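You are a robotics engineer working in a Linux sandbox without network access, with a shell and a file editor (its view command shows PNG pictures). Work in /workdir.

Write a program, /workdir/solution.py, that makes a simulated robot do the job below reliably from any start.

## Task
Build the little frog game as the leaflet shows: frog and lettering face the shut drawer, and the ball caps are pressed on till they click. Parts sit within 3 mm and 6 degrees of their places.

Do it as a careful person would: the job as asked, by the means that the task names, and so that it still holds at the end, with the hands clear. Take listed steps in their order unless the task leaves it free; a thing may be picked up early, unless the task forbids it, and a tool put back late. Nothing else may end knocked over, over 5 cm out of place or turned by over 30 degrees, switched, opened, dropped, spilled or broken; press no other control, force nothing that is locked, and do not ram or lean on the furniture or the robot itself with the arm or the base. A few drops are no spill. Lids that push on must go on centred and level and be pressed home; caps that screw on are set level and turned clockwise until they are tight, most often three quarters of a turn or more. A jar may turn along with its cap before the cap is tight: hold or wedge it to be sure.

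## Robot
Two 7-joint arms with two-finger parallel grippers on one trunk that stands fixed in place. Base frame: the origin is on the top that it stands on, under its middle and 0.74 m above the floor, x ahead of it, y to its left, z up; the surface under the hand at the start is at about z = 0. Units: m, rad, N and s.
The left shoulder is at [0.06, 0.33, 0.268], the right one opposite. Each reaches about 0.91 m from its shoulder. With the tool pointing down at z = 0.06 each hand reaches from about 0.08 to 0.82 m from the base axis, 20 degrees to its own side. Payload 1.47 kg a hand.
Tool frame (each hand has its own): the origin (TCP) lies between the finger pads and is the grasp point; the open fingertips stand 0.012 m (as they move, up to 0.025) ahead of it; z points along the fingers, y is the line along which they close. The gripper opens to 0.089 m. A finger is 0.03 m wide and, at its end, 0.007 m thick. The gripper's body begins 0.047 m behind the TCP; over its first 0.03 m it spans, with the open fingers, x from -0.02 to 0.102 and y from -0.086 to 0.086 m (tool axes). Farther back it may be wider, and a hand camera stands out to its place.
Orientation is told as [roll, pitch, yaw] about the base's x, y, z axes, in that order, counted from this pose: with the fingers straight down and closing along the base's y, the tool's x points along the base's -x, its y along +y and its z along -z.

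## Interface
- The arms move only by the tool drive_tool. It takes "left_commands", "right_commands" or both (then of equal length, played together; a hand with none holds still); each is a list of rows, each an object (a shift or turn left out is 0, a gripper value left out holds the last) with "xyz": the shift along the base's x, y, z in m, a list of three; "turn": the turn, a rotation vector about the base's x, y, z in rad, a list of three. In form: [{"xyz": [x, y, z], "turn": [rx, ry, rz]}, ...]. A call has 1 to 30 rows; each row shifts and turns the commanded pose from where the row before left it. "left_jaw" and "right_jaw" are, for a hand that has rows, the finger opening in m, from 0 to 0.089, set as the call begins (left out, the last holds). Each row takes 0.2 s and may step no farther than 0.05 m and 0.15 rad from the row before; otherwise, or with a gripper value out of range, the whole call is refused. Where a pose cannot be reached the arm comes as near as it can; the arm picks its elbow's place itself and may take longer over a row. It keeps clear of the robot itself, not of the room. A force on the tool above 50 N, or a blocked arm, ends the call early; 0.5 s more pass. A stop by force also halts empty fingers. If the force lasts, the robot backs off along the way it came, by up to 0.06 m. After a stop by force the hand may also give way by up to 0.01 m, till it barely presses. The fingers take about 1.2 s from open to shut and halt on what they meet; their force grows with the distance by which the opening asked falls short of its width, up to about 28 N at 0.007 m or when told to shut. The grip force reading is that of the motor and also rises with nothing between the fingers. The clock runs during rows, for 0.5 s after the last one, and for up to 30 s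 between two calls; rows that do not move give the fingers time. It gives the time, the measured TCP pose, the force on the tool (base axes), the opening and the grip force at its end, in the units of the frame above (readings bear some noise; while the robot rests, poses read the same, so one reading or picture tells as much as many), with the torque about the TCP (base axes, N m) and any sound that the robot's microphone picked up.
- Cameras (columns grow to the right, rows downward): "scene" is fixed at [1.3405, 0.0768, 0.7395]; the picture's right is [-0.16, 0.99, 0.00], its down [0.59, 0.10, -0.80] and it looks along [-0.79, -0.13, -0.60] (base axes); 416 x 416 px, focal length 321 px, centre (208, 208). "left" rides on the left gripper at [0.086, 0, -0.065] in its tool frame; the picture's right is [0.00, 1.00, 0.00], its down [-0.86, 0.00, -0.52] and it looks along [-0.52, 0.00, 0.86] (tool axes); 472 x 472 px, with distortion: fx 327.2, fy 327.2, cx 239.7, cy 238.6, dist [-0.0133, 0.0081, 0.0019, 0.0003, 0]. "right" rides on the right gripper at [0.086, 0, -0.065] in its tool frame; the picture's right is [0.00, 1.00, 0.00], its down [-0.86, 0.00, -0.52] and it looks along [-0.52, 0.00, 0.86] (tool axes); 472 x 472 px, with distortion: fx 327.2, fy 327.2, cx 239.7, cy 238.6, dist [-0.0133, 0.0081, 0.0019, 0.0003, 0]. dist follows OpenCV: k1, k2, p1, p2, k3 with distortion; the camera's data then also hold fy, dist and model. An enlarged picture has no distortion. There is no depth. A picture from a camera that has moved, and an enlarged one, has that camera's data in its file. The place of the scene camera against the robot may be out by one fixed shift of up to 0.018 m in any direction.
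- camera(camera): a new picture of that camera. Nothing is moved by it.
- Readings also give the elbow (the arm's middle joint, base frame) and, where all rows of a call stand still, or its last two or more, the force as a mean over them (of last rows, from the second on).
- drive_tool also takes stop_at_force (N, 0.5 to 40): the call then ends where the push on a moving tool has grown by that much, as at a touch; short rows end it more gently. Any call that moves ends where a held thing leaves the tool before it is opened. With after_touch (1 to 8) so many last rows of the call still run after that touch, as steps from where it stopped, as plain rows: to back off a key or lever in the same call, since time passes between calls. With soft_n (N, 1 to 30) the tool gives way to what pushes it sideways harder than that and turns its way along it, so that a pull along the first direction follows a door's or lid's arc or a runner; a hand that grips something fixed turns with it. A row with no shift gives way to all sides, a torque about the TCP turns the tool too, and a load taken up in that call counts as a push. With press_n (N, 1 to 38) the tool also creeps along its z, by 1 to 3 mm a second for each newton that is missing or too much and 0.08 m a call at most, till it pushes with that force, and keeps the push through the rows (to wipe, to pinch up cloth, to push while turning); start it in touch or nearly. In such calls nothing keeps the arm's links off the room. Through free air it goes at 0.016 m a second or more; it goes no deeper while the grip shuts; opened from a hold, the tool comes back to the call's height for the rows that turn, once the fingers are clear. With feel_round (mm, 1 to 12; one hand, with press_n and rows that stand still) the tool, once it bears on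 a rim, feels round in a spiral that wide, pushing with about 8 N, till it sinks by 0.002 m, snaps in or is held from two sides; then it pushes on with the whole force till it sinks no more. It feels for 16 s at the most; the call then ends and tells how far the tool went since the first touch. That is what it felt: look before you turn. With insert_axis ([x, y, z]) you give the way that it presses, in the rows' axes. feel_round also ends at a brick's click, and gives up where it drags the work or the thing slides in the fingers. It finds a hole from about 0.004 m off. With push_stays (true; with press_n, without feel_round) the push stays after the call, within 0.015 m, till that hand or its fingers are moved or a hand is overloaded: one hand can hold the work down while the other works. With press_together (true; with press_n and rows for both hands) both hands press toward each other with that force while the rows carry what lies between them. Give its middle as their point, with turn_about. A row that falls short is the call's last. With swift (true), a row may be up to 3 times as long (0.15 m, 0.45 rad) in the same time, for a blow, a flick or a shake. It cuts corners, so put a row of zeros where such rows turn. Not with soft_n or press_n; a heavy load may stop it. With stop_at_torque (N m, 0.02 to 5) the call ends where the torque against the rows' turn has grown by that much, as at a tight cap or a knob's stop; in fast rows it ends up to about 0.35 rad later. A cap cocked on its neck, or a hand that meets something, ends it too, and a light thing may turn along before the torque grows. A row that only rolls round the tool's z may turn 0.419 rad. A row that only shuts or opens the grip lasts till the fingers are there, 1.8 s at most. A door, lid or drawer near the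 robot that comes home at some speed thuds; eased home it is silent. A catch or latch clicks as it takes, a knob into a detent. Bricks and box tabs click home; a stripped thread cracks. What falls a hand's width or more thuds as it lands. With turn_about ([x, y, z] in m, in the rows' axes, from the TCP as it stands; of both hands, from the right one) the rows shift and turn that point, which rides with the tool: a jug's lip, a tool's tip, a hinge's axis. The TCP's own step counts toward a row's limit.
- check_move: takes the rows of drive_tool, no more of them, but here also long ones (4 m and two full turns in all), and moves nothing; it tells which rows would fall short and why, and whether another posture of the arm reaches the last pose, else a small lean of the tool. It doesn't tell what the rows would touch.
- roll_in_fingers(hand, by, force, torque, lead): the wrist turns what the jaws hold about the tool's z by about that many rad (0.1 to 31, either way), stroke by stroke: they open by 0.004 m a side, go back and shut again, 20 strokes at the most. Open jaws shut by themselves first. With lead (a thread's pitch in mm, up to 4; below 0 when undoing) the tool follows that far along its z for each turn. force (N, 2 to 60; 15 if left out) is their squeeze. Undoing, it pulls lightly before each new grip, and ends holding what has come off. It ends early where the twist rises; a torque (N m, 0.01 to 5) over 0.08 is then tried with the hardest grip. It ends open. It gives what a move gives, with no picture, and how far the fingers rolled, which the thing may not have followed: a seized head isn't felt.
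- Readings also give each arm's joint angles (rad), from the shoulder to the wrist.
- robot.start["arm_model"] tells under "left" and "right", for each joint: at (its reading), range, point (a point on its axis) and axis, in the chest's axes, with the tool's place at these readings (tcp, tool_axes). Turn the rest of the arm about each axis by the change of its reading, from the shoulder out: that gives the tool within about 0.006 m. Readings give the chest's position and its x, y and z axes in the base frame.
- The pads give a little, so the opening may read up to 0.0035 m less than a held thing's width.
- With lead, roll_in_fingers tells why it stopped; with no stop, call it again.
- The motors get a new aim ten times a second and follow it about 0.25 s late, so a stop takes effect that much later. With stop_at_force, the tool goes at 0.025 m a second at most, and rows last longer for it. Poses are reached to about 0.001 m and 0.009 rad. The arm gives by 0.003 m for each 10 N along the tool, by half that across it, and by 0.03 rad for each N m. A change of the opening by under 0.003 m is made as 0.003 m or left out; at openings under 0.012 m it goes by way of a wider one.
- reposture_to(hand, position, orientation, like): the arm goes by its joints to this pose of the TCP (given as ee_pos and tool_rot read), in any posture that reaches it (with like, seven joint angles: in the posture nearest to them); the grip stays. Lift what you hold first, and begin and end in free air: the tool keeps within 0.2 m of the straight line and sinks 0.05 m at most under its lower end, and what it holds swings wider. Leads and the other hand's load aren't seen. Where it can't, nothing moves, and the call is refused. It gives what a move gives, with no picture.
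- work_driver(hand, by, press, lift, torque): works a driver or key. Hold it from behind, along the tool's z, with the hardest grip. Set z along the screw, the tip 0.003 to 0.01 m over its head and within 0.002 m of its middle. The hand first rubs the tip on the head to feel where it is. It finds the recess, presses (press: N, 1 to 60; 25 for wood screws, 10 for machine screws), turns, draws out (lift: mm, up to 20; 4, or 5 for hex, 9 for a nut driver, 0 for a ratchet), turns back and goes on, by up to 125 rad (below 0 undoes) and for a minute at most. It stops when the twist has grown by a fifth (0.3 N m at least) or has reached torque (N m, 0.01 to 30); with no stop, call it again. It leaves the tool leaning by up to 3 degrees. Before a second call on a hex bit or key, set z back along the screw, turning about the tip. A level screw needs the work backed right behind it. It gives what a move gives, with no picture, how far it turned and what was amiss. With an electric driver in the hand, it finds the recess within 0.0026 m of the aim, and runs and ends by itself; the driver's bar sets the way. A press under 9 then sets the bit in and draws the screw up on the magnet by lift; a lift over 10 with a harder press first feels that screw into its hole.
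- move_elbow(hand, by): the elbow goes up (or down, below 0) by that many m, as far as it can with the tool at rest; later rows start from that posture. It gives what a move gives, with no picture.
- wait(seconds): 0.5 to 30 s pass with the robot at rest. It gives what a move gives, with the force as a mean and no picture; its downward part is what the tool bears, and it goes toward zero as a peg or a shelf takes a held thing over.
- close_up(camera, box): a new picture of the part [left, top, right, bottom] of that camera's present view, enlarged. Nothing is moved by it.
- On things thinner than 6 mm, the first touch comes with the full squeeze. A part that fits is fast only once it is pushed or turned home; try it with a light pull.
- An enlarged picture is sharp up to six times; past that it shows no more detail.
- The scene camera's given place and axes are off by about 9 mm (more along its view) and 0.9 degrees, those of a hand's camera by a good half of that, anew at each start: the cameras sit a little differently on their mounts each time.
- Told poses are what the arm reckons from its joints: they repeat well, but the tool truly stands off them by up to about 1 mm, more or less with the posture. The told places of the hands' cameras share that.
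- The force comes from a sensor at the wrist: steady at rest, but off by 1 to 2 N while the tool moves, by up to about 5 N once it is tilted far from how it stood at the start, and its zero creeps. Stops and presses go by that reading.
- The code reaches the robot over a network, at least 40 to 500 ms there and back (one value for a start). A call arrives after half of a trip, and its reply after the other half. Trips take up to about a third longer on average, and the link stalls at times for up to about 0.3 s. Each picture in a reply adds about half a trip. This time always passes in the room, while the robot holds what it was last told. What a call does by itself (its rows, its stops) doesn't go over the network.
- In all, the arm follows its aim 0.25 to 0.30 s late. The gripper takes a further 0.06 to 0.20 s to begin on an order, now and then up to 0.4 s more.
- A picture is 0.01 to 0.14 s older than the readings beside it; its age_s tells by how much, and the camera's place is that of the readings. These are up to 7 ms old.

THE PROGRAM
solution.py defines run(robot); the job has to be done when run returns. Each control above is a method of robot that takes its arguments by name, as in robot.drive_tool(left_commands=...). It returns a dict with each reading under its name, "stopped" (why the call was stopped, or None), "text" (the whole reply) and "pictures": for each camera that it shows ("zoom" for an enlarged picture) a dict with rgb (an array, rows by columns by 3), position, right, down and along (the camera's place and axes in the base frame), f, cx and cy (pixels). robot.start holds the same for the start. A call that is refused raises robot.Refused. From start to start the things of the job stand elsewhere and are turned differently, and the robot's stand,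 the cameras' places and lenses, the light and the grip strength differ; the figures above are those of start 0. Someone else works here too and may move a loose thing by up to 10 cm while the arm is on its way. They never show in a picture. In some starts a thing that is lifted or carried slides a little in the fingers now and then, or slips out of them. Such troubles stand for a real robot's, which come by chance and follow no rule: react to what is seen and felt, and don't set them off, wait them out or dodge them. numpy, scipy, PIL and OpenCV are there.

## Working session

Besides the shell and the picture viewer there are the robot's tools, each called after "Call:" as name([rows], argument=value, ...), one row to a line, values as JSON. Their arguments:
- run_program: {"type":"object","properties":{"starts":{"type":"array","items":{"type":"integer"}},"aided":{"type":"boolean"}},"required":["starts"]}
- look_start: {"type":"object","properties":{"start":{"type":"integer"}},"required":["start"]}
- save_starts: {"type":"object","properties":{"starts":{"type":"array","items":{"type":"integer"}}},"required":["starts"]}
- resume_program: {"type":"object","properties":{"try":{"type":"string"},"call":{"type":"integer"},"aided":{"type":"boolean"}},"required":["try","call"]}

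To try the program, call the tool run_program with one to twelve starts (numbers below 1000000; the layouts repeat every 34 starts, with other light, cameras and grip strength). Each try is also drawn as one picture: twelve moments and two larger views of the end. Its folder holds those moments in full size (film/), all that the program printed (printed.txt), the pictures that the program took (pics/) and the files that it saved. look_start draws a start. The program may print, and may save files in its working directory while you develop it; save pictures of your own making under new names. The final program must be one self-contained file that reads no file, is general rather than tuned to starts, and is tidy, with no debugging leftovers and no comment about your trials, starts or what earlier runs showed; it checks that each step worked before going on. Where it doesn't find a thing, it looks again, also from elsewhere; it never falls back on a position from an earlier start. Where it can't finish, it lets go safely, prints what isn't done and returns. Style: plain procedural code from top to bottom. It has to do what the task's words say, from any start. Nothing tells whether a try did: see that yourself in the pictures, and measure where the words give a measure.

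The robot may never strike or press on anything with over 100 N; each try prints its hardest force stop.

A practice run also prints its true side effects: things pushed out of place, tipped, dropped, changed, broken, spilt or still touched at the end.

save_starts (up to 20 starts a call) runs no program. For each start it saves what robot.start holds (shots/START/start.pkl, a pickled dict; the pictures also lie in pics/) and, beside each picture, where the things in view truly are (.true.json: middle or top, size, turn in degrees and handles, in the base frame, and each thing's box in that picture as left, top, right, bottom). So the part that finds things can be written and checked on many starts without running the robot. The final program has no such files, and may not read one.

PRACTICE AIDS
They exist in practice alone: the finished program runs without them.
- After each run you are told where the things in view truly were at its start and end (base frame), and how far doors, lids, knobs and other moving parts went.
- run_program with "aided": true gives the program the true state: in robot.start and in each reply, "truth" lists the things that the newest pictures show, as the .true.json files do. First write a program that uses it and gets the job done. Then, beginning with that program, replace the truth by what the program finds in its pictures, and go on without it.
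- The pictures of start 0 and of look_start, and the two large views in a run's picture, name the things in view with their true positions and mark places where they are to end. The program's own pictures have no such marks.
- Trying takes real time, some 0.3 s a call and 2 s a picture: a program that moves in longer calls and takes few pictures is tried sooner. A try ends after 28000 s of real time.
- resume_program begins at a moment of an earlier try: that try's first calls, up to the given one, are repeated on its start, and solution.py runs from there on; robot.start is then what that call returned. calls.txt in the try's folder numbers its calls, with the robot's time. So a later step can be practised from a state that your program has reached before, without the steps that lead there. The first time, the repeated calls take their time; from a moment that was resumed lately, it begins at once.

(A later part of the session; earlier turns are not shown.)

```bash
cd /workdir; ls; wc -l src/*
```

```text
dev
pics
runs
shots
solution.py
src
start0
  116 src/10_geometry.py
  169 src/20_models.py
  214 src/30_vision.py
  105 src/40_search.py
  249 src/50_motion.py
  188 src/60_survey.py
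  160 src/70_grasps.py
  119 src/75_lane.py
  179 src/80_handling.py
  173 src/90_steps.py
 1672 total
```

```bash
cd /workdir; cat src/0* src/10* src/20* 2>/dev/null
```

```text
"""Builds the little frog game in the order of its leaflet.

Every part is known by a model made of convex pieces. It is found by matching
that model to the colours and edges in the pictures, taken with a grasp that
fits both where it lies and where it goes, measured again in the hand, put in
by feel and then checked in its place. The right arm does the work.

Lengths are in mm, angles in rad, and poses are 4 x 4 matrices.
"""
import bisect
import functools
import itertools

import cv2
import numpy as np
from numpy.linalg import inv, norm
from scipy import ndimage, optimize, sparse, spatial
from scipy.spatial.transform import Rotation

PI = np.pi
DEG = PI / 180
X_AXIS, Y_AXIS, Z_AXIS = np.eye(3)


# ---------------------------------------------------------------- geometry

def shift(x=0.0, y=0.0, z=0.0):
    pose = np.eye(4)
    pose[:3, 3] = x, y, z
    return pose


def spin(vector):
    pose = np.eye(4)
    pose[:3, :3] = cv2.Rodrigues(np.asarray(vector, float))[0]
    return pose


def frame(axes, place):
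    pose = shift(*place)
    pose[:3, :3] = Rotation.from_matrix(axes).as_matrix()
    return pose


def twist(six):
    return shift(*six[:3]) @ spin(six[3:])


def flat(x, y, yaw, z=0.0):
    return shift(x, y, z) @ spin(yaw * Z_AXIS)


def carry(pose, points):
    return np.asarray(points, float) @ pose[:3, :3].T + pose[:3, 3]


def turn_between(first, second):
    """The rotation vector, in base axes, that turns one pose into the other."""
    return Rotation.from_matrix(second[:3, :3] @ first[:3, :3].T).as_rotvec()


def yaw_of(pose):
    return np.arctan2(pose[1, 0], pose[0, 0])


def unit(vectors):
    return vectors / (norm(vectors, axis=-1, keepdims=True) + 1e-12)


def ramp(values, low, high):
    return np.clip((values - low) / (high - low), 0, 1)


def level_grid(middle, reach, step):
    steps = np.arange(-int(reach / step), int(reach / step) + 1) * step
    return np.stack(np.meshgrid(steps, steps, [0], indexing='ij'), -1)[:, :, 0] + np.asarray(middle, float)


def solid(colour, points):
    points = np.asarray(points, float)
    hull = spatial.ConvexHull(points)
    middle = points.mean(0)
    return dict(colour=colour, corners=points, faces=hull.simplices, middle=middle,
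                planes=np.unique(hull.equations.round(6), axis=0),
                radius=norm(points - middle, axis=1).max())


def box(colour, xs, ys, zs, pose=np.eye(4)):
    return solid(colour, carry(pose, list(itertools.product(xs, ys, zs))))


def slab(colour, outline, half):
    """An outline in x and z, as thick along y as twice half."""
    return solid(colour, [(x, y, z) for x, z in outline for y in (-half, half)])


def lathe(colour, profile, pose=np.eye(4), sides=24):
    angles = np.arange(sides) * 2 * PI / sides
    return solid(colour, carry(pose, [(r * np.cos(a), r * np.sin(a), z) for r, z in profile for a in angles]))


def egg(colour, middle, radii, tilt=0.0):
    profile = [(np.sin(a), np.cos(a)) for a in np.linspace(0.15, PI - 0.15, 9)]
    return lathe(colour, profile, shift(*middle) @ spin(tilt * X_AXIS) @ np.diag([*radii, 1]), 18)


def skin(pieces, spacing=4.0):
    """Points all over the surface of the pieces."""
    points = [piece['corners'] for piece in pieces]
    for piece in pieces:
        for a, b, c in piece['corners'][piece['faces']]:
            count = int(max(norm(b - a), norm(c - a), norm(c - b)) / spacing) + 1
            i, j = np.triu_indices(count + 1)
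            points.append(a + np.outer(i, b - a) / count + np.outer(j - i, c - a) / count)
    points = np.vstack(points)
    return points[np.unique(np.round(points / spacing * 1.3), axis=0, return_index=True)[1]]


# ---------------------------------------------------------------- the parts

FLOOR, DECK = 9.0, 58.0
SHORT_TOP, TALL_TOP, PIN_TOP = 93.0, 168.0, 177.0
LEAN = 1 / np.tan(60 * DEG)  # how far the leaflet's face leans back for each mm of height
SIDES = (-1, 1)
ALONG_X, ALONG_Y = spin(PI / 2 * Y_AXIS), spin(PI / 2 * X_AXIS)


def case_pieces():
    """Origin on the table under the middle; the opening faces -y."""
    pieces = [box('green', (-120, 120), (-110, 110), (3, FLOOR)),
              box('green', (-120, 120), (100, 110), (FLOOR, DECK - 12))]
    pieces += [box('green', (s * 100, s * 120), (-110, 110), (FLOOR, DECK - 12)) for s in SIDES]
    pieces += [box('cream', (-120, 120), (-110, 110), (DECK - 12, DECK))]
    pieces += [lathe('hole', [(16, DECK), (16, DECK + 0.02)], shift(x, y)) for x in (-68, 0, 68) for y in (-64, 2, 64)]
    sockets = [(x + s * 23.5, 2, 4.2, 4.6) for x in (-68, 68) for s in SIDES] + [(s * 26, -64, 4.6, 6.6) for s in SIDES]
    pieces += [box('hole', (x - w, x + w), (y - d, y + d), (DECK, DECK + 0.02)) for x, y, w, d in sockets]
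    for s in SIDES:
        pieces += [box('green', (s * 98, s * 120), (-110, -88), (DECK, SHORT_TOP)),
                   box('green', (s * 98, s * 120), (88, 110), (DECK, TALL_TOP)),
                   lathe('steel', [(3.7, TALL_TOP), (3.7, PIN_TOP - 2), (2.6, PIN_TOP)], shift(s * 110, 100)),
                   lathe('steel', [(3, DECK), (3, DECK + 7), (1.8, DECK + 9)], shift(0, 2 + s * 22))]
    return pieces


def drawer_pieces():
    """Origin at the bottom, in the middle of the front plate's back; the knob faces -y."""
    flank = [(98, 0), (98, 185), (93, 195)]
    pieces = [solid('wood', [(s * x, y, z) for s in SIDES for x, y in flank for z in (0, 4)]),
              box('wood', (-93, 93), (190, 195), (4, 32))]
    for s in SIDES:
        pieces += [solid('wood', [(s * x, y, z) for x, y in flank + [(93, 0)] for z in (4, 32)]),
                   box('wood', (s * 31.5, s * 36.5), (0, 190), (4, 32))]
    knob = shift(0, -8, 19) @ ALONG_Y
    return pieces + [box('yellow', (-108, 108), (-7.8, 0), (0.5, 37)), lathe('red', [(5.5, 0), (5.5, 9)], knob),
                     lathe('red', [(5.5, 9), (11, 13), (11, 20.5), (6.5, 23.5)], knob)]


def frog_pieces():
    """Origin under the middle of its plate; it faces -y."""
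    pieces = [box('frog', (-23, 23), (-29, 29), (0, 10)), egg('frog', (0, 5, 29.5), (18, 24.5, 17), -0.58)]
    for s in SIDES:
        pieces += [egg('frog', (s * 16.3, 10.7, 21), (6.3, 16.4, 9.7), -0.1), egg('frog', (s * 12, -17, 21), (3.7, 3.7, 12))]
    pieces += [egg('frog', (0, -18.4, 38), (16.4, 16.7, 5.4), 0.16), egg('red', (0, -9.4, 45), (13.9, 11.5, 7.4)),
               egg('frog', (0, -14.1, 56), (17.8, 18.8, 6), -0.49)]
    return pieces + [egg('yellow', (s * 10, -10, 61), (5, 5, 5)) for s in SIDES]


def peg(colour, x, half_x, half_y):
    return solid(colour, [(x + i * (half_x - cut), j * (half_y - cut), z)
                          for i in SIDES for j in SIDES for cut, z in ((0, 0), (0, -8), (2, -10))])


def bridge_pieces():
    """Origin between its shoulders."""
    ring = [[(r * np.cos(a), 17 + r * np.sin(a)) for r in (19, 29)] for a in np.linspace(0, PI, 9)]
    return ([peg('blue', s * 23.5, 3.6, 4) for s in SIDES]
            + [box('blue', (s * 19, s * 29), (-6, 6), (0, 17)) for s in SIDES]
            + [slab('blue', first + second, 6) for first, second in zip(ring, ring[1:])])


def post_pieces():
    """Origin at its shoulder; the notch runs along x."""
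    prongs = [solid('black', [(x, s * y, z) for x in (-6, 6) for y, z in ((3, 27), (9, 27), (9, 40), (6, 40), (3, 33))])
              for s in SIDES]
    return [peg('black', 0, 4, 6), box('black', (-6, 6), (-9, 9), (0, 27))] + prongs


def wheel_pieces():
    """Origin in its middle; the axle runs along x."""
    return ([lathe('steel', [(1.5, -31), (2.4, -29), (2.4, 29), (1.5, 31)], ALONG_X), lathe('red', [(4.9, -19), (4.9, 19)], ALONG_X)]
            + [box('red', (-16, 16), (-19, 19), (-1.3, 1.3), spin(s * PI / 4 * X_AXIS)) for s in SIDES])


def cap_pieces():
    """Origin under the middle of its foot."""
    return [lathe('red', [(12.5, 0), (12.5, 11), (7, 13)]),
            lathe('red', [(7, 13), (11, 18), (12.5, 24), (10.5, 31), (5.2, 35)])]


def back_pieces():
    """Origin in the middle of the bottom edge; the lettering faces -y."""
    arc = [(x, 132 - 147.3 + np.sqrt(147.3 ** 2 - x * x)) for x in np.linspace(-103, 103, 17)]
    return [slab('yellow', [(-103, 0), (103, 0)] + arc, 3), box('red', (-55, 55), (-3.2, -3), (72, 112))]


def side_pieces():
    """Origin in the middle of the bottom edge; the tall end is at +x."""
    return [slab('yellow', [(-93, 0), (93, 0), (93, 98), (60, 94), (-93, 26)], 3)]


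@functools.lru_cache(maxsize=64)
def hand_boxes(width):
    """Low and high corners of boxes that cover the gripper, in the tool's frame; the pads come first."""
    half, tip = width / 2, finger_tip(width)
    fingers = [(16, 7, 38.5, 0), (9, 14, 40, 8.5), (14, 17, 50, 39), (8, 28, 60, 45), (8, 48, 90, 58)]
    boxes = [((-x, x), (s * half, s * (half + y)), (tip - far, tip - near)) for x, y, far, near in fingers for s in SIDES]
    boxes += [((-24, 24), (-52, 52), (-100, -46)), ((-37, 37), (-52, 52), (-160, -100)), ((-46, 46), (-46, 46), (-230, -160)),
              ((-58, -24), (-16, 16), (-122, -78)), ((24, 112), (-16, 16), (-104, -78)), ((72, 112), (-16, 16), (-78, -62))]
    return np.sort(np.array(boxes, float), axis=2).transpose(2, 0, 1)


def finger_tip(width):
    """How far the finger tips stand ahead of the tool's origin at this opening."""
    return np.sqrt(55 ** 2 - (width / 2 - 9) ** 2) - 30


def hand_body(pose, width):
    low, high = hand_boxes(width)
    return dict(pose=pose, pieces=[box('hand', *zip(a, b)) for a, b in zip(low[:10], high[:10])]
                + [box('hand', (-24, 24), (-52, 52), (-160, -46))])


def arm_body(chain, tool):
    """The arm's links and the hand's camera, as they hide things from the scene camera."""
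    ball = egg('hand', (0, 0, 0), (52, 52, 52))['corners'][::5]
    ends = np.vstack([chain[[0, 3, 4, 6]], carry(tool, (0, 0, -150))])
    links = [solid('hand', np.vstack([first + ball, second + ball])) for first, second in zip(ends, ends[1:])]
    return dict(pose=np.eye(4), pieces=links + [box('hand', (24, 112), (-16, 16), (-104, -62), tool)])


PIECES = {'case': case_pieces(), 'drawer': drawer_pieces(), 'frog': frog_pieces(), 'bridge': bridge_pieces(),
          'post': post_pieces(), 'wheel': wheel_pieces(), 'cap': cap_pieces(), 'back': back_pieces(), 'side': side_pieces()}
PIECES['peg rack'] = [box('wood', (-127.5, 127.5), (-41, 41), (0, 15))]
PIECES['board rack'] = [box('wood', (-120, 120), (-70, 70), (0, 22))]
PIECES['leaflet'] = [solid('paper', [(x, y, z) for x in (-230, 230) for y, z in ((0, 0), (268 * LEAN, 268), (197, 0))])]
PIECES['robot'] = [box('steel', (-120, 85), (-33, 33), (0, 112)), lathe('steel', [(20, 0), (20, 500)])]
PIECES['robot'] += [lathe('steel', [(68, 0), (68, 330)], shift(60, s * 330)) for s in SIDES]

SLOTS = {'peg rack': [('post', flat(x, 0, 0, 16)) for x in (-97.5, -47.5)] + [('bridge', flat(x, 0, PI / 2, 16)) for x in (22.5, 97.5)],
         'board rack': [('back', shift(0, 50, 4))] + [('side', shift(0, y, 4)) for y in (0, -50)]}
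PARTS = ['drawer', 'frog', 'bridge 1', 'bridge 2', 'post 1', 'post 2', 'wheel', 'back', 'side 1', 'side 2', 'cap 1', 'cap 2']
WORLD = {}  # every known thing by name; a part that sits in the case or a rack also has that base and its seat there


def body_of(kind, pose):
    return dict(kind=kind, pose=pose, pieces=PIECES[kind])


def corners_of(body):
    return carry(body['pose'], np.vstack([piece['corners'] for piece in body['pieces']]))


def extent(body):
    """The middle of a body and the radius of a ball round it."""
    corners = corners_of(body)
    middle = (corners.min(0) + corners.max(0)) / 2
    return middle, norm(corners - middle, axis=1).max()


def contents(name):
    return [part for part, body in WORLD.items() if body.get('base') == name]


def filled(kind, pose):
    """A body with the parts that sit in it; a rack that isn't known yet is full."""
    slots = [(WORLD[part]['kind'], WORLD[part]['seat']) for part in contents(kind)] if kind in WORLD else SLOTS.get(kind, [])
    extra = [solid(piece['colour'], carry(slot, piece['corners'])) for part, slot in slots for piece in PIECES[part]]
    return dict(kind=kind, pose=pose, pieces=PIECES[kind] + extra)


def move_base(name, pose):
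    """Sets the pose of a thing, and of the parts that sit in it."""
    WORLD[name]['pose'] = pose
    for part in contents(name):
        WORLD[part]['pose'] = pose @ WORLD[part]['seat']
```

```bash
cd /workdir; cat src/30* src/40*
```

```text
# ---------------------------------------------------------------- seeing

MOUNT = {'right': np.eye(4), 'scene': np.eye(4)}  # where each camera truly is, seen from its told place
GREY = {}  # how a plain grey looks in each camera


def told_eye(picture):
    axes = np.array([picture['right'], picture['down'], picture['along']]).T
    return frame(axes, 1000 * np.asarray(picture['position']))


def table_grey(picture):
    """The commonest colour of the table's top ahead of the robot, as logarithms."""
    seen = carry(inv(told_eye(picture)), level_grid((450, -200, 0), 300, 8).reshape(-1, 3))
    pixels = ([picture['cx'], picture['cy']] + picture['f'] * seen[:, :2] / seen[:, 2:]).astype(int)
    pixels = pixels[(seen[:, 2] > 0) & (pixels.min(1) >= 0) & (pixels.max(1) < len(picture['rgb']))]
    logs = np.log(picture['rgb'][pixels[:, 1], pixels[:, 0]] + 4.0)
    tint = logs - logs.mean(1, keepdims=True)
    near = np.ones(len(logs), bool)
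    for _ in range(5):
        distance = norm(tint - np.median(tint[near], 0), axis=1)
        near = distance < max(0.1, np.quantile(distance, 0.2))
    return np.median(tint[near], 0) + np.median(logs[near])


def colour_masks(logs):
    """For each colour of the models, how much each pixel looks like it, from 0 to 1."""
    warm, lemon, light = logs[..., 0] - logs[..., 1], logs[..., 1] - logs[..., 2], logs.max(2)
    masks = dict(red=ramp(warm - 0.6 * np.maximum(lemon, 0), 0.27, 0.5),
                 yellow=ramp(lemon - abs(warm - 0.2), 0.42, 0.66),
                 frog=ramp(np.minimum(-1.4 * warm, lemon), 0.26, 0.44),
                 blue=ramp(-lemon, 0.25, 0.45))
    plain = 1 - np.max(list(masks.values()), 0)
    masks['wood'] = plain * ramp(np.minimum(warm, lemon), 0.07, 0.19)
    masks['green'] = plain * ramp(np.minimum(-warm, lemon + 0.15), 0.08, 0.2)
    plain = plain - masks['wood'] - masks['green']
    masks['hole'] = ramp(-light, -0.55, 0.55)
    masks['cream'] = plain * ramp(light, -0.3, 0.5)
    masks['black'] = (1 - masks['green']) * np.minimum(1, plain + masks['wood'] * 0.5) * ramp(-light, 0.15, 0.75)
    return {colour: mask.astype(np.float32) for colour, mask in masks.items()}


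def view_of(picture, camera, screens):
    """A picture made ready for matching; the screens are the hand, the arm and the load as they stood."""
    rgb = cv2.GaussianBlur(picture['rgb'].astype(np.float32), (0, 0), 0.8)
    return dict(camera=camera, told=told_eye(picture), f=picture['f'], screens=screens, rgb=rgb, size=len(rgb),
                centre=np.array([picture['cx'], picture['cy']]) - 0.5,
                masks=colour_masks(np.log(rgb + 4) - GREY[camera]))


def eye_of(view):
    return view['told'] @ MOUNT[view['camera']]


def project(view, points, eye=None):
    seen = carry(inv(eye_of(view) if eye is None else eye), points)
    return view['centre'] + view['f'] * seen[..., :2] / np.maximum(seen[..., 2:], 1)


def rays(view, pixels):
    eye = eye_of(view)
    return eye[:3, 3], unit(np.c_[(pixels - view['centre']) / view['f'], np.ones(len(pixels))] @ eye[:3, :3].T)


def on_level(origin, directions, height):
    return origin + directions * ((height - origin[2]) / np.minimum(directions[:, 2], -1e-3))[:, None]


def first_hits(origin, directions, bodies):
    """For each ray, how far it goes and the number of the piece that it meets (-1 for none)."""
    reach, which = np.full(len(directions), np.inf), np.full(len(directions), -1)
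    number = 0
    for body in bodies:
        start, ways = carry(inv(body['pose']), origin), directions @ body['pose'][:3, :3]
        for piece in body['pieces']:
            offset = piece['middle'] - start
            near = np.flatnonzero(offset @ offset - np.maximum(ways @ offset, 0) ** 2 < piece['radius'] ** 2)
            if len(near):
                slopes = ways[near] @ piece['planes'][:, :3].T + 1e-12
                steps = -(piece['planes'][:, :3] @ start + piece['planes'][:, 3]) / slopes
                enter = np.where(slopes < 0, steps, -np.inf).max(1)
                hit = (enter > 0) & (enter < np.where(slopes > 0, steps, np.inf).min(1)) & (enter < reach[near])
                reach[near[hit]], which[near[hit]] = enter[hit], number
            number += 1
    return reach, which


def colours_of(bodies):
    return np.array([piece['colour'] for body in bodies for piece in body['pieces']] + [''])


def rim_of(view, body, piece, spacing):
    """Points on the outline of one piece as the camera sees it, with their outward normals in the picture."""
    pixels = project(view, carry(body['pose'], piece['corners']))
    ring = cv2.convexHull(pixels.astype(np.float32), returnPoints=False)[:, 0]
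    ring = np.r_[ring, ring[0]]
    sides = np.diff(pixels[ring], axis=0)
    lengths = norm(sides, axis=1)
    marks = np.r_[0, np.cumsum(np.maximum(lengths / spacing, np.clip(lengths / 3 - 1, 1e-9, 3)).clip(0, 100))]
    places = np.linspace(0, marks[-1], max(8, int(marks[-1])), endpoint=False) + marks[-1] / 997
    side = np.minimum(np.searchsorted(marks, places) - 1, len(sides) - 1)
    share = ((places - marks[side]) / np.diff(marks)[side])[:, None]
    points = piece['corners'][ring[side]] * (1 - share) + piece['corners'][ring[side + 1]] * share
    return points, unit(sides[side, ::-1] * [1, -1])


def outline(view, body, others):
    """The points of a body that the view should show as a change of colour."""
    span = np.ptp(project(view, corners_of(body)), axis=0).max()
    spacing = np.clip(span / 45, 1.5, 9)
    eye = eye_of(view)
    parts = [(number, *rim_of(view, body, piece, spacing)) for number, piece in enumerate(body['pieces'])
             if piece['colour'] in view['masks'] and carry(inv(eye) @ body['pose'], piece['corners'])[:, 2].min() > 5]
    if not parts:
        return np.zeros((0, 3)), np.zeros((0, 2)), np.zeros(0, str)
    numbers = np.concatenate([np.full(len(points), number) for number, points, _ in parts])
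    points, normals = (np.vstack([part[k] for part in parts]) for k in (1, 2))
    places = carry(body['pose'], points)
    pixels = project(view, places)
    bodies = [body] + view['screens'] + others
    colours = colours_of(bodies)
    inner = first_hits(*rays(view, pixels - 1.5 * normals), bodies)[1]
    reach, outer = first_hits(*rays(view, pixels + 2.5 * normals), bodies)
    own, beside = colours[numbers], colours[outer]
    good = (inner == numbers) & (beside != own) & (pixels.min(1) > 4) & (pixels.max(1) < view['size'] - 5)
    good &= (reach > norm(places - eye[:3, 3], axis=1) - 12) | ((outer < len(body['pieces'])) & (outer >= 0))
    good &= ~((own == 'black') & np.isin(beside, ('hand', 'hole', 'green')))
    wall = ((project(view, places - 12 * Z_AXIS) - pixels) * normals).sum(1)
    good &= (own != 'hole') | (wall > 0) | (wall < -14)
    return points[good], normals[good], own[good]


def sample(image, pixels):
    pixels = pixels.astype(np.float32)
    return cv2.remap(image, pixels[..., 0], pixels[..., 1], cv2.INTER_LINEAR, borderMode=cv2.BORDER_REPLICATE)


def match_edges(view, body, others, reach):
    """Looks across the outline, up to reach mm to each side, for the edges that belong to it."""
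    points, normals, colours = outline(view, body, others)
    if len(points) == 0:
        return None
    places = carry(body['pose'], points)
    pixels = project(view, places)
    grain = carry(inv(eye_of(view)), places)[:, 2] / view['f']
    half = int(np.clip(reach / np.median(grain), 2, 150)) + 3
    steps = np.arange(-half, half + 1.0)
    line = pixels[:, None] + steps[:, None] * normals[:, None]
    rgb, mask = sample(view['rgb'], line), np.zeros(line.shape[:2])
    for colour in set(colours):
        mask[colours == colour] = sample(view['masks'][colour], line[colours == colour])
    slope = norm(rgb[:, 2:] - rgb[:, :-2], axis=2)[:, 1:-1]
    fall = np.maximum(mask[:, :-4] - mask[:, 4:], 0)
    merit = np.sqrt(slope) * fall * (1 - 0.5 * abs(steps[2:-2]) / half)
    rows, best = np.arange(len(points)), merit[:, 1:-1].argmax(1) + 1
    found = fall[rows, best] > 0.15
    best = np.clip(best + np.array([slope[rows, best + k] for k in (-1, 0, 1)]).argmax(0) - 1, 1, slope.shape[1] - 2)
    before, peak, after = (slope[rows, best + k] for k in (-1, 0, 1))
    offset = steps[2:-2][best] + np.clip(0.5 * (before - after) / np.minimum(before - 2 * peak + after, -1e-6), -1, 1)
    return dict(view=view, points=points[found], normals=normals[found], grain=grain[found], total=len(points),
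                pixels=(pixels + offset[:, None] * normals)[found])


def misses(match, pose, eye=None):
    """How far, in mm, each found edge lies outside the outline of a body at this pose."""
    pixels = project(match['view'], carry(pose, match['points']), eye)
    return ((match['pixels'] - pixels) * match['normals']).sum(1) * match['grain']


def robust_step(errors, slopes, scales, priors, values):
    """Least squares that plays down outliers, with every unknown drawn toward zero by its prior."""
    for widen in (4, 2, 1, 1, 1):
        weights = 1 / (1 + ((errors + slopes @ values) / (scales * widen)) ** 2) ** 2 / scales ** 2
        values = np.linalg.solve(slopes.T @ (slopes * weights[:, None]) + np.diag(1 / np.square(priors)),
                                 -slopes.T @ (errors * weights))
    return values


def fit(body, views, others, reach, leeway, axes=None, slack=0.0):
    """Moves a body onto its edges in the views.

    leeway tells how freely it may shift along and turn about each of the axes (those of the base if none
    are given), and slack how far each view as a whole may be off. The result carries the share of the
    outline that was found in place, as its score.
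    """
    body = dict(body, score=0.0, matches=[])
    pivot = frame(np.eye(3) if axes is None else axes[:3, :3], extent(body)[0])
    start, six = inv(pivot) @ body['pose'], np.zeros(6)
    nudges = np.array([0.1] * 3 + [0.001] * 3)
    for band in np.geomspace(reach, 0.8, 3 + int(np.log2(reach))):
        matches = [match_edges(view, body, others, band) for view in views]
        matches = [match for match in matches if match and len(match['points']) > 5]
        if not matches:
            return dict(body, matches=[])
        errors, slopes, scales = [], [], []
        for k, match in enumerate(matches):
            error = misses(match, body['pose'])
            slope = np.zeros((len(error), 6 + 3 * len(matches)))
            for i, nudge in enumerate(np.diag(nudges)):
                slope[:, i] = (misses(match, pivot @ twist(six + nudge) @ start) - error) / nudges[i]
            slope[:, 6 + 3 * k:9 + 3 * k] = np.c_[match['normals'], match['grain']]
            errors.append(error - slope[:, :6] @ six)
            slopes.append(slope)
            scales.append(np.maximum(match['grain'] * 1.2, band / 3))
        priors = np.r_[leeway, [slack + 1e-3, slack + 1e-3, 0.5] * len(matches)]
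        errors, slopes, scales = np.concatenate(errors), np.vstack(slopes), np.concatenate(scales)
        now = np.r_[six, np.zeros(3 * len(matches))]
        values = robust_step(errors, slopes, scales, priors, now)
        six = values[:6]
        body['pose'] = pivot @ twist(six) @ start
    close = abs(errors + slopes @ values) < np.maximum(2 * scales, 0.6)
    return dict(body, matches=matches, score=close.sum() / (sum(match['total'] for match in matches) + 5))


# ---------------------------------------------------------------- searching

WORKPLACE = (450.0, -150.0)
MARKS = {'case': 'green', 'drawer': 'wood', 'board rack': 'yellow', 'peg rack': 'blue', 'frog': 'frog', 'wheel': 'red', 'cap': 'red',
         'bridge': 'blue', 'post': 'black', 'back': 'yellow', 'side': 'yellow'}
UPS = {'cap': [X_AXIS, Z_AXIS]}


def resting(kind, up):
    """The pose of a thing that rests on the table with that direction up and its middle over the origin."""
    turn = frame(Rotation.align_vectors([Z_AXIS], [up])[0].as_matrix(), (0, 0, 0))
    corners = corners_of(body_of(kind, turn))
    return shift(*-(corners.min(0) + corners.max(0))[:2] / 2, 0 if kind == 'case' else -corners[:, 2].min()) @ turn


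def rectified(view, grid, colours, others):
    """Where a view has a free sight of the points of a level grid, and its masks of the colours there."""
    eye = eye_of(view)
    pixels, ways = project(view, grid), (grid - eye[:3, 3]).reshape(-1, 3)
    bodies = others + view['screens']
    reach, which = first_hits(eye[:3, 3], unit(ways), bodies)
    free = (reach > norm(ways, axis=1)) & ~np.isin(colours_of(bodies)[which], colours) & (ways @ eye[:3, 2] > 0)
    free = ndimage.binary_erosion(free.reshape(grid.shape[:2]), border_value=1) & (pixels.min(2) > 0) & (pixels.max(2) < view['size'] - 1)
    blur = max(0.3, 0.4 * norm(grid[0, 1] - grid[0, 0]) * view['f'] / norm(ways, axis=1).mean())
    masks = {colour: cv2.GaussianBlur(ramp(view['masks'][colour], 0.5, 0.85), (0, 0), blur) for colour in colours}
    return free.astype(np.float32), {colour: free * sample(mask, pixels) for colour, mask in masks.items()}


def spots(kind, views, others, count):
    """The places on the table where the views best agree on the colour of this kind of thing."""
    middle, radius = extent(filled(kind, resting(kind, UPS.get(kind, [Z_AXIS])[0])))
    step = 5.0 if radius < 60 else 10.0
    grid = level_grid((*WORKPLACE, min(middle[2], 35)), 600, step)
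    seen, votes = np.full(grid.shape[:2], 0.4), np.zeros(grid.shape[:2])
    for view in views:
        free, masks = rectified(view, grid, [MARKS[kind]], others)
        weight = ramp(-unit(grid - eye_of(view)[:3, 3])[..., 2], 0.3, 0.7)
        seen, votes = seen + free * weight, votes + masks[MARKS[kind]] * weight
    share = ndimage.gaussian_filter((votes / seen) ** 2, 0.4 * radius / step)
    peaks = np.argwhere((share == ndimage.maximum_filter(share, int(radius / step) | 1)) & (share > 0.004))
    return [grid[i, j] for i, j in sorted(peaks, key=lambda peak: -share[tuple(peak)])[:count]]


def guesses(kind, views, others, near, reach, rests):
    """Slides the thing's picture, in each rest pose and turn, over the views; gives (overlap, pose), the best first."""
    model = filled(kind, rests[0])
    middle, radius = extent(model)
    middle, step = np.r_[near[:2], min(middle[2], DECK)], radius / 13
    colours = sorted(set(colours_of([model])) & set(views[0]['masks']))
    numbers = np.array([colours.index(colour) if colour in colours else -1 for colour in colours_of([model])])
    sights = []
    for view in views:
        origin = eye_of(view)[:3, 3]
        window = level_grid(middle, 1.15 * radius / max(0.5, unit(origin - middle)[2]), step)
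        free, masks = rectified(view, level_grid(middle, (len(window) // 2 + int(reach / step) + 0.5) * step, step), colours, others)
        if free.mean() > 0.15:
            sights.append((origin, unit(window.reshape(-1, 3) - origin), len(window), free, masks, np.max(list(masks.values()), 0)))
    found = []
    for rest, yaw in itertools.product(rests if sights else [], np.arange(0, 360, 12) * DEG):
        pose = flat(*middle[:2], yaw) @ rest
        common, total = 0, 0
        for origin, ways, size, free, masks, coloured in sights:
            which = first_hits(origin, ways, [dict(model, pose=pose)])[1].reshape(size, size)
            slide = lambda image, shape: cv2.matchTemplate(image.astype(np.float32), shape.astype(np.float32), cv2.TM_CCORR)
            common = common + sum(slide(masks[colour], numbers[which] == k) for k, colour in enumerate(colours))
            total = total + slide(0.1 + 0.9 * free, numbers[which] >= 0) + slide(coloured, ndimage.binary_dilation(which >= 0, iterations=3))
        overlap = 2 * common / (total + 1)
        cell = np.array(np.unravel_index(overlap.argmax(), overlap.shape))
        found.append((overlap.max(), shift(*(cell - len(overlap) // 2) * step) @ pose))
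    return sorted(found, key=lambda guess: -guess[0])


def clearest(views, others, middle, radius, count):
    """The views that show a place best."""
    def worth(view):
        sight = eye_of(view)[:3, 3] - middle
        free = rectified(view, level_grid(middle, radius, radius / 4), [], others)[0]
        return free.mean() ** 2 * view['f'] * sight[2] / (sight @ sight)
    worths = np.array([worth(view) for view in views])
    return [views[k] for k in np.argsort(-worths)[:count] if worths[k] >= 0.3 * worths.max()]


def on_table(reach):
    """The leeway of a thing that rests on the table."""
    return reach, reach, 0.2, 0.001, 0.001, 0.2


def locate(kind, views, others, near, reach, rests=None, slack=0.3):
    """The best fit of this kind of thing within reach of a place; its merit joins outline and colours."""
    rests = rests or [resting(kind, up) for up in UPS.get(kind, [Z_AXIS])]
    model = filled(kind, rests[0])
    middle, radius = extent(model)
    band, views = max(4, radius / 7), clearest(views, others, np.r_[near[:2], middle[2]], radius, 3)
    best, tried = dict(model, merit=0.0, score=0.0), []
    for overlap, pose in guesses(kind, views, others, near, reach, rests):
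        if len(tried) == 4 or overlap < 0.2 or overlap + 1 < 2 * best['merit']:
            break
        if all(norm(turn_between(pose, other)) > 0.7 for other in tried):
            tried.append(pose)
            body = fit(dict(model, pose=pose), views, others, band, on_table(band), slack=slack)
            body.update(overlap=overlap, merit=(overlap + body['score']) / 2)
            best = max(best, body, key=lambda each: each['merit'])
    return best
```

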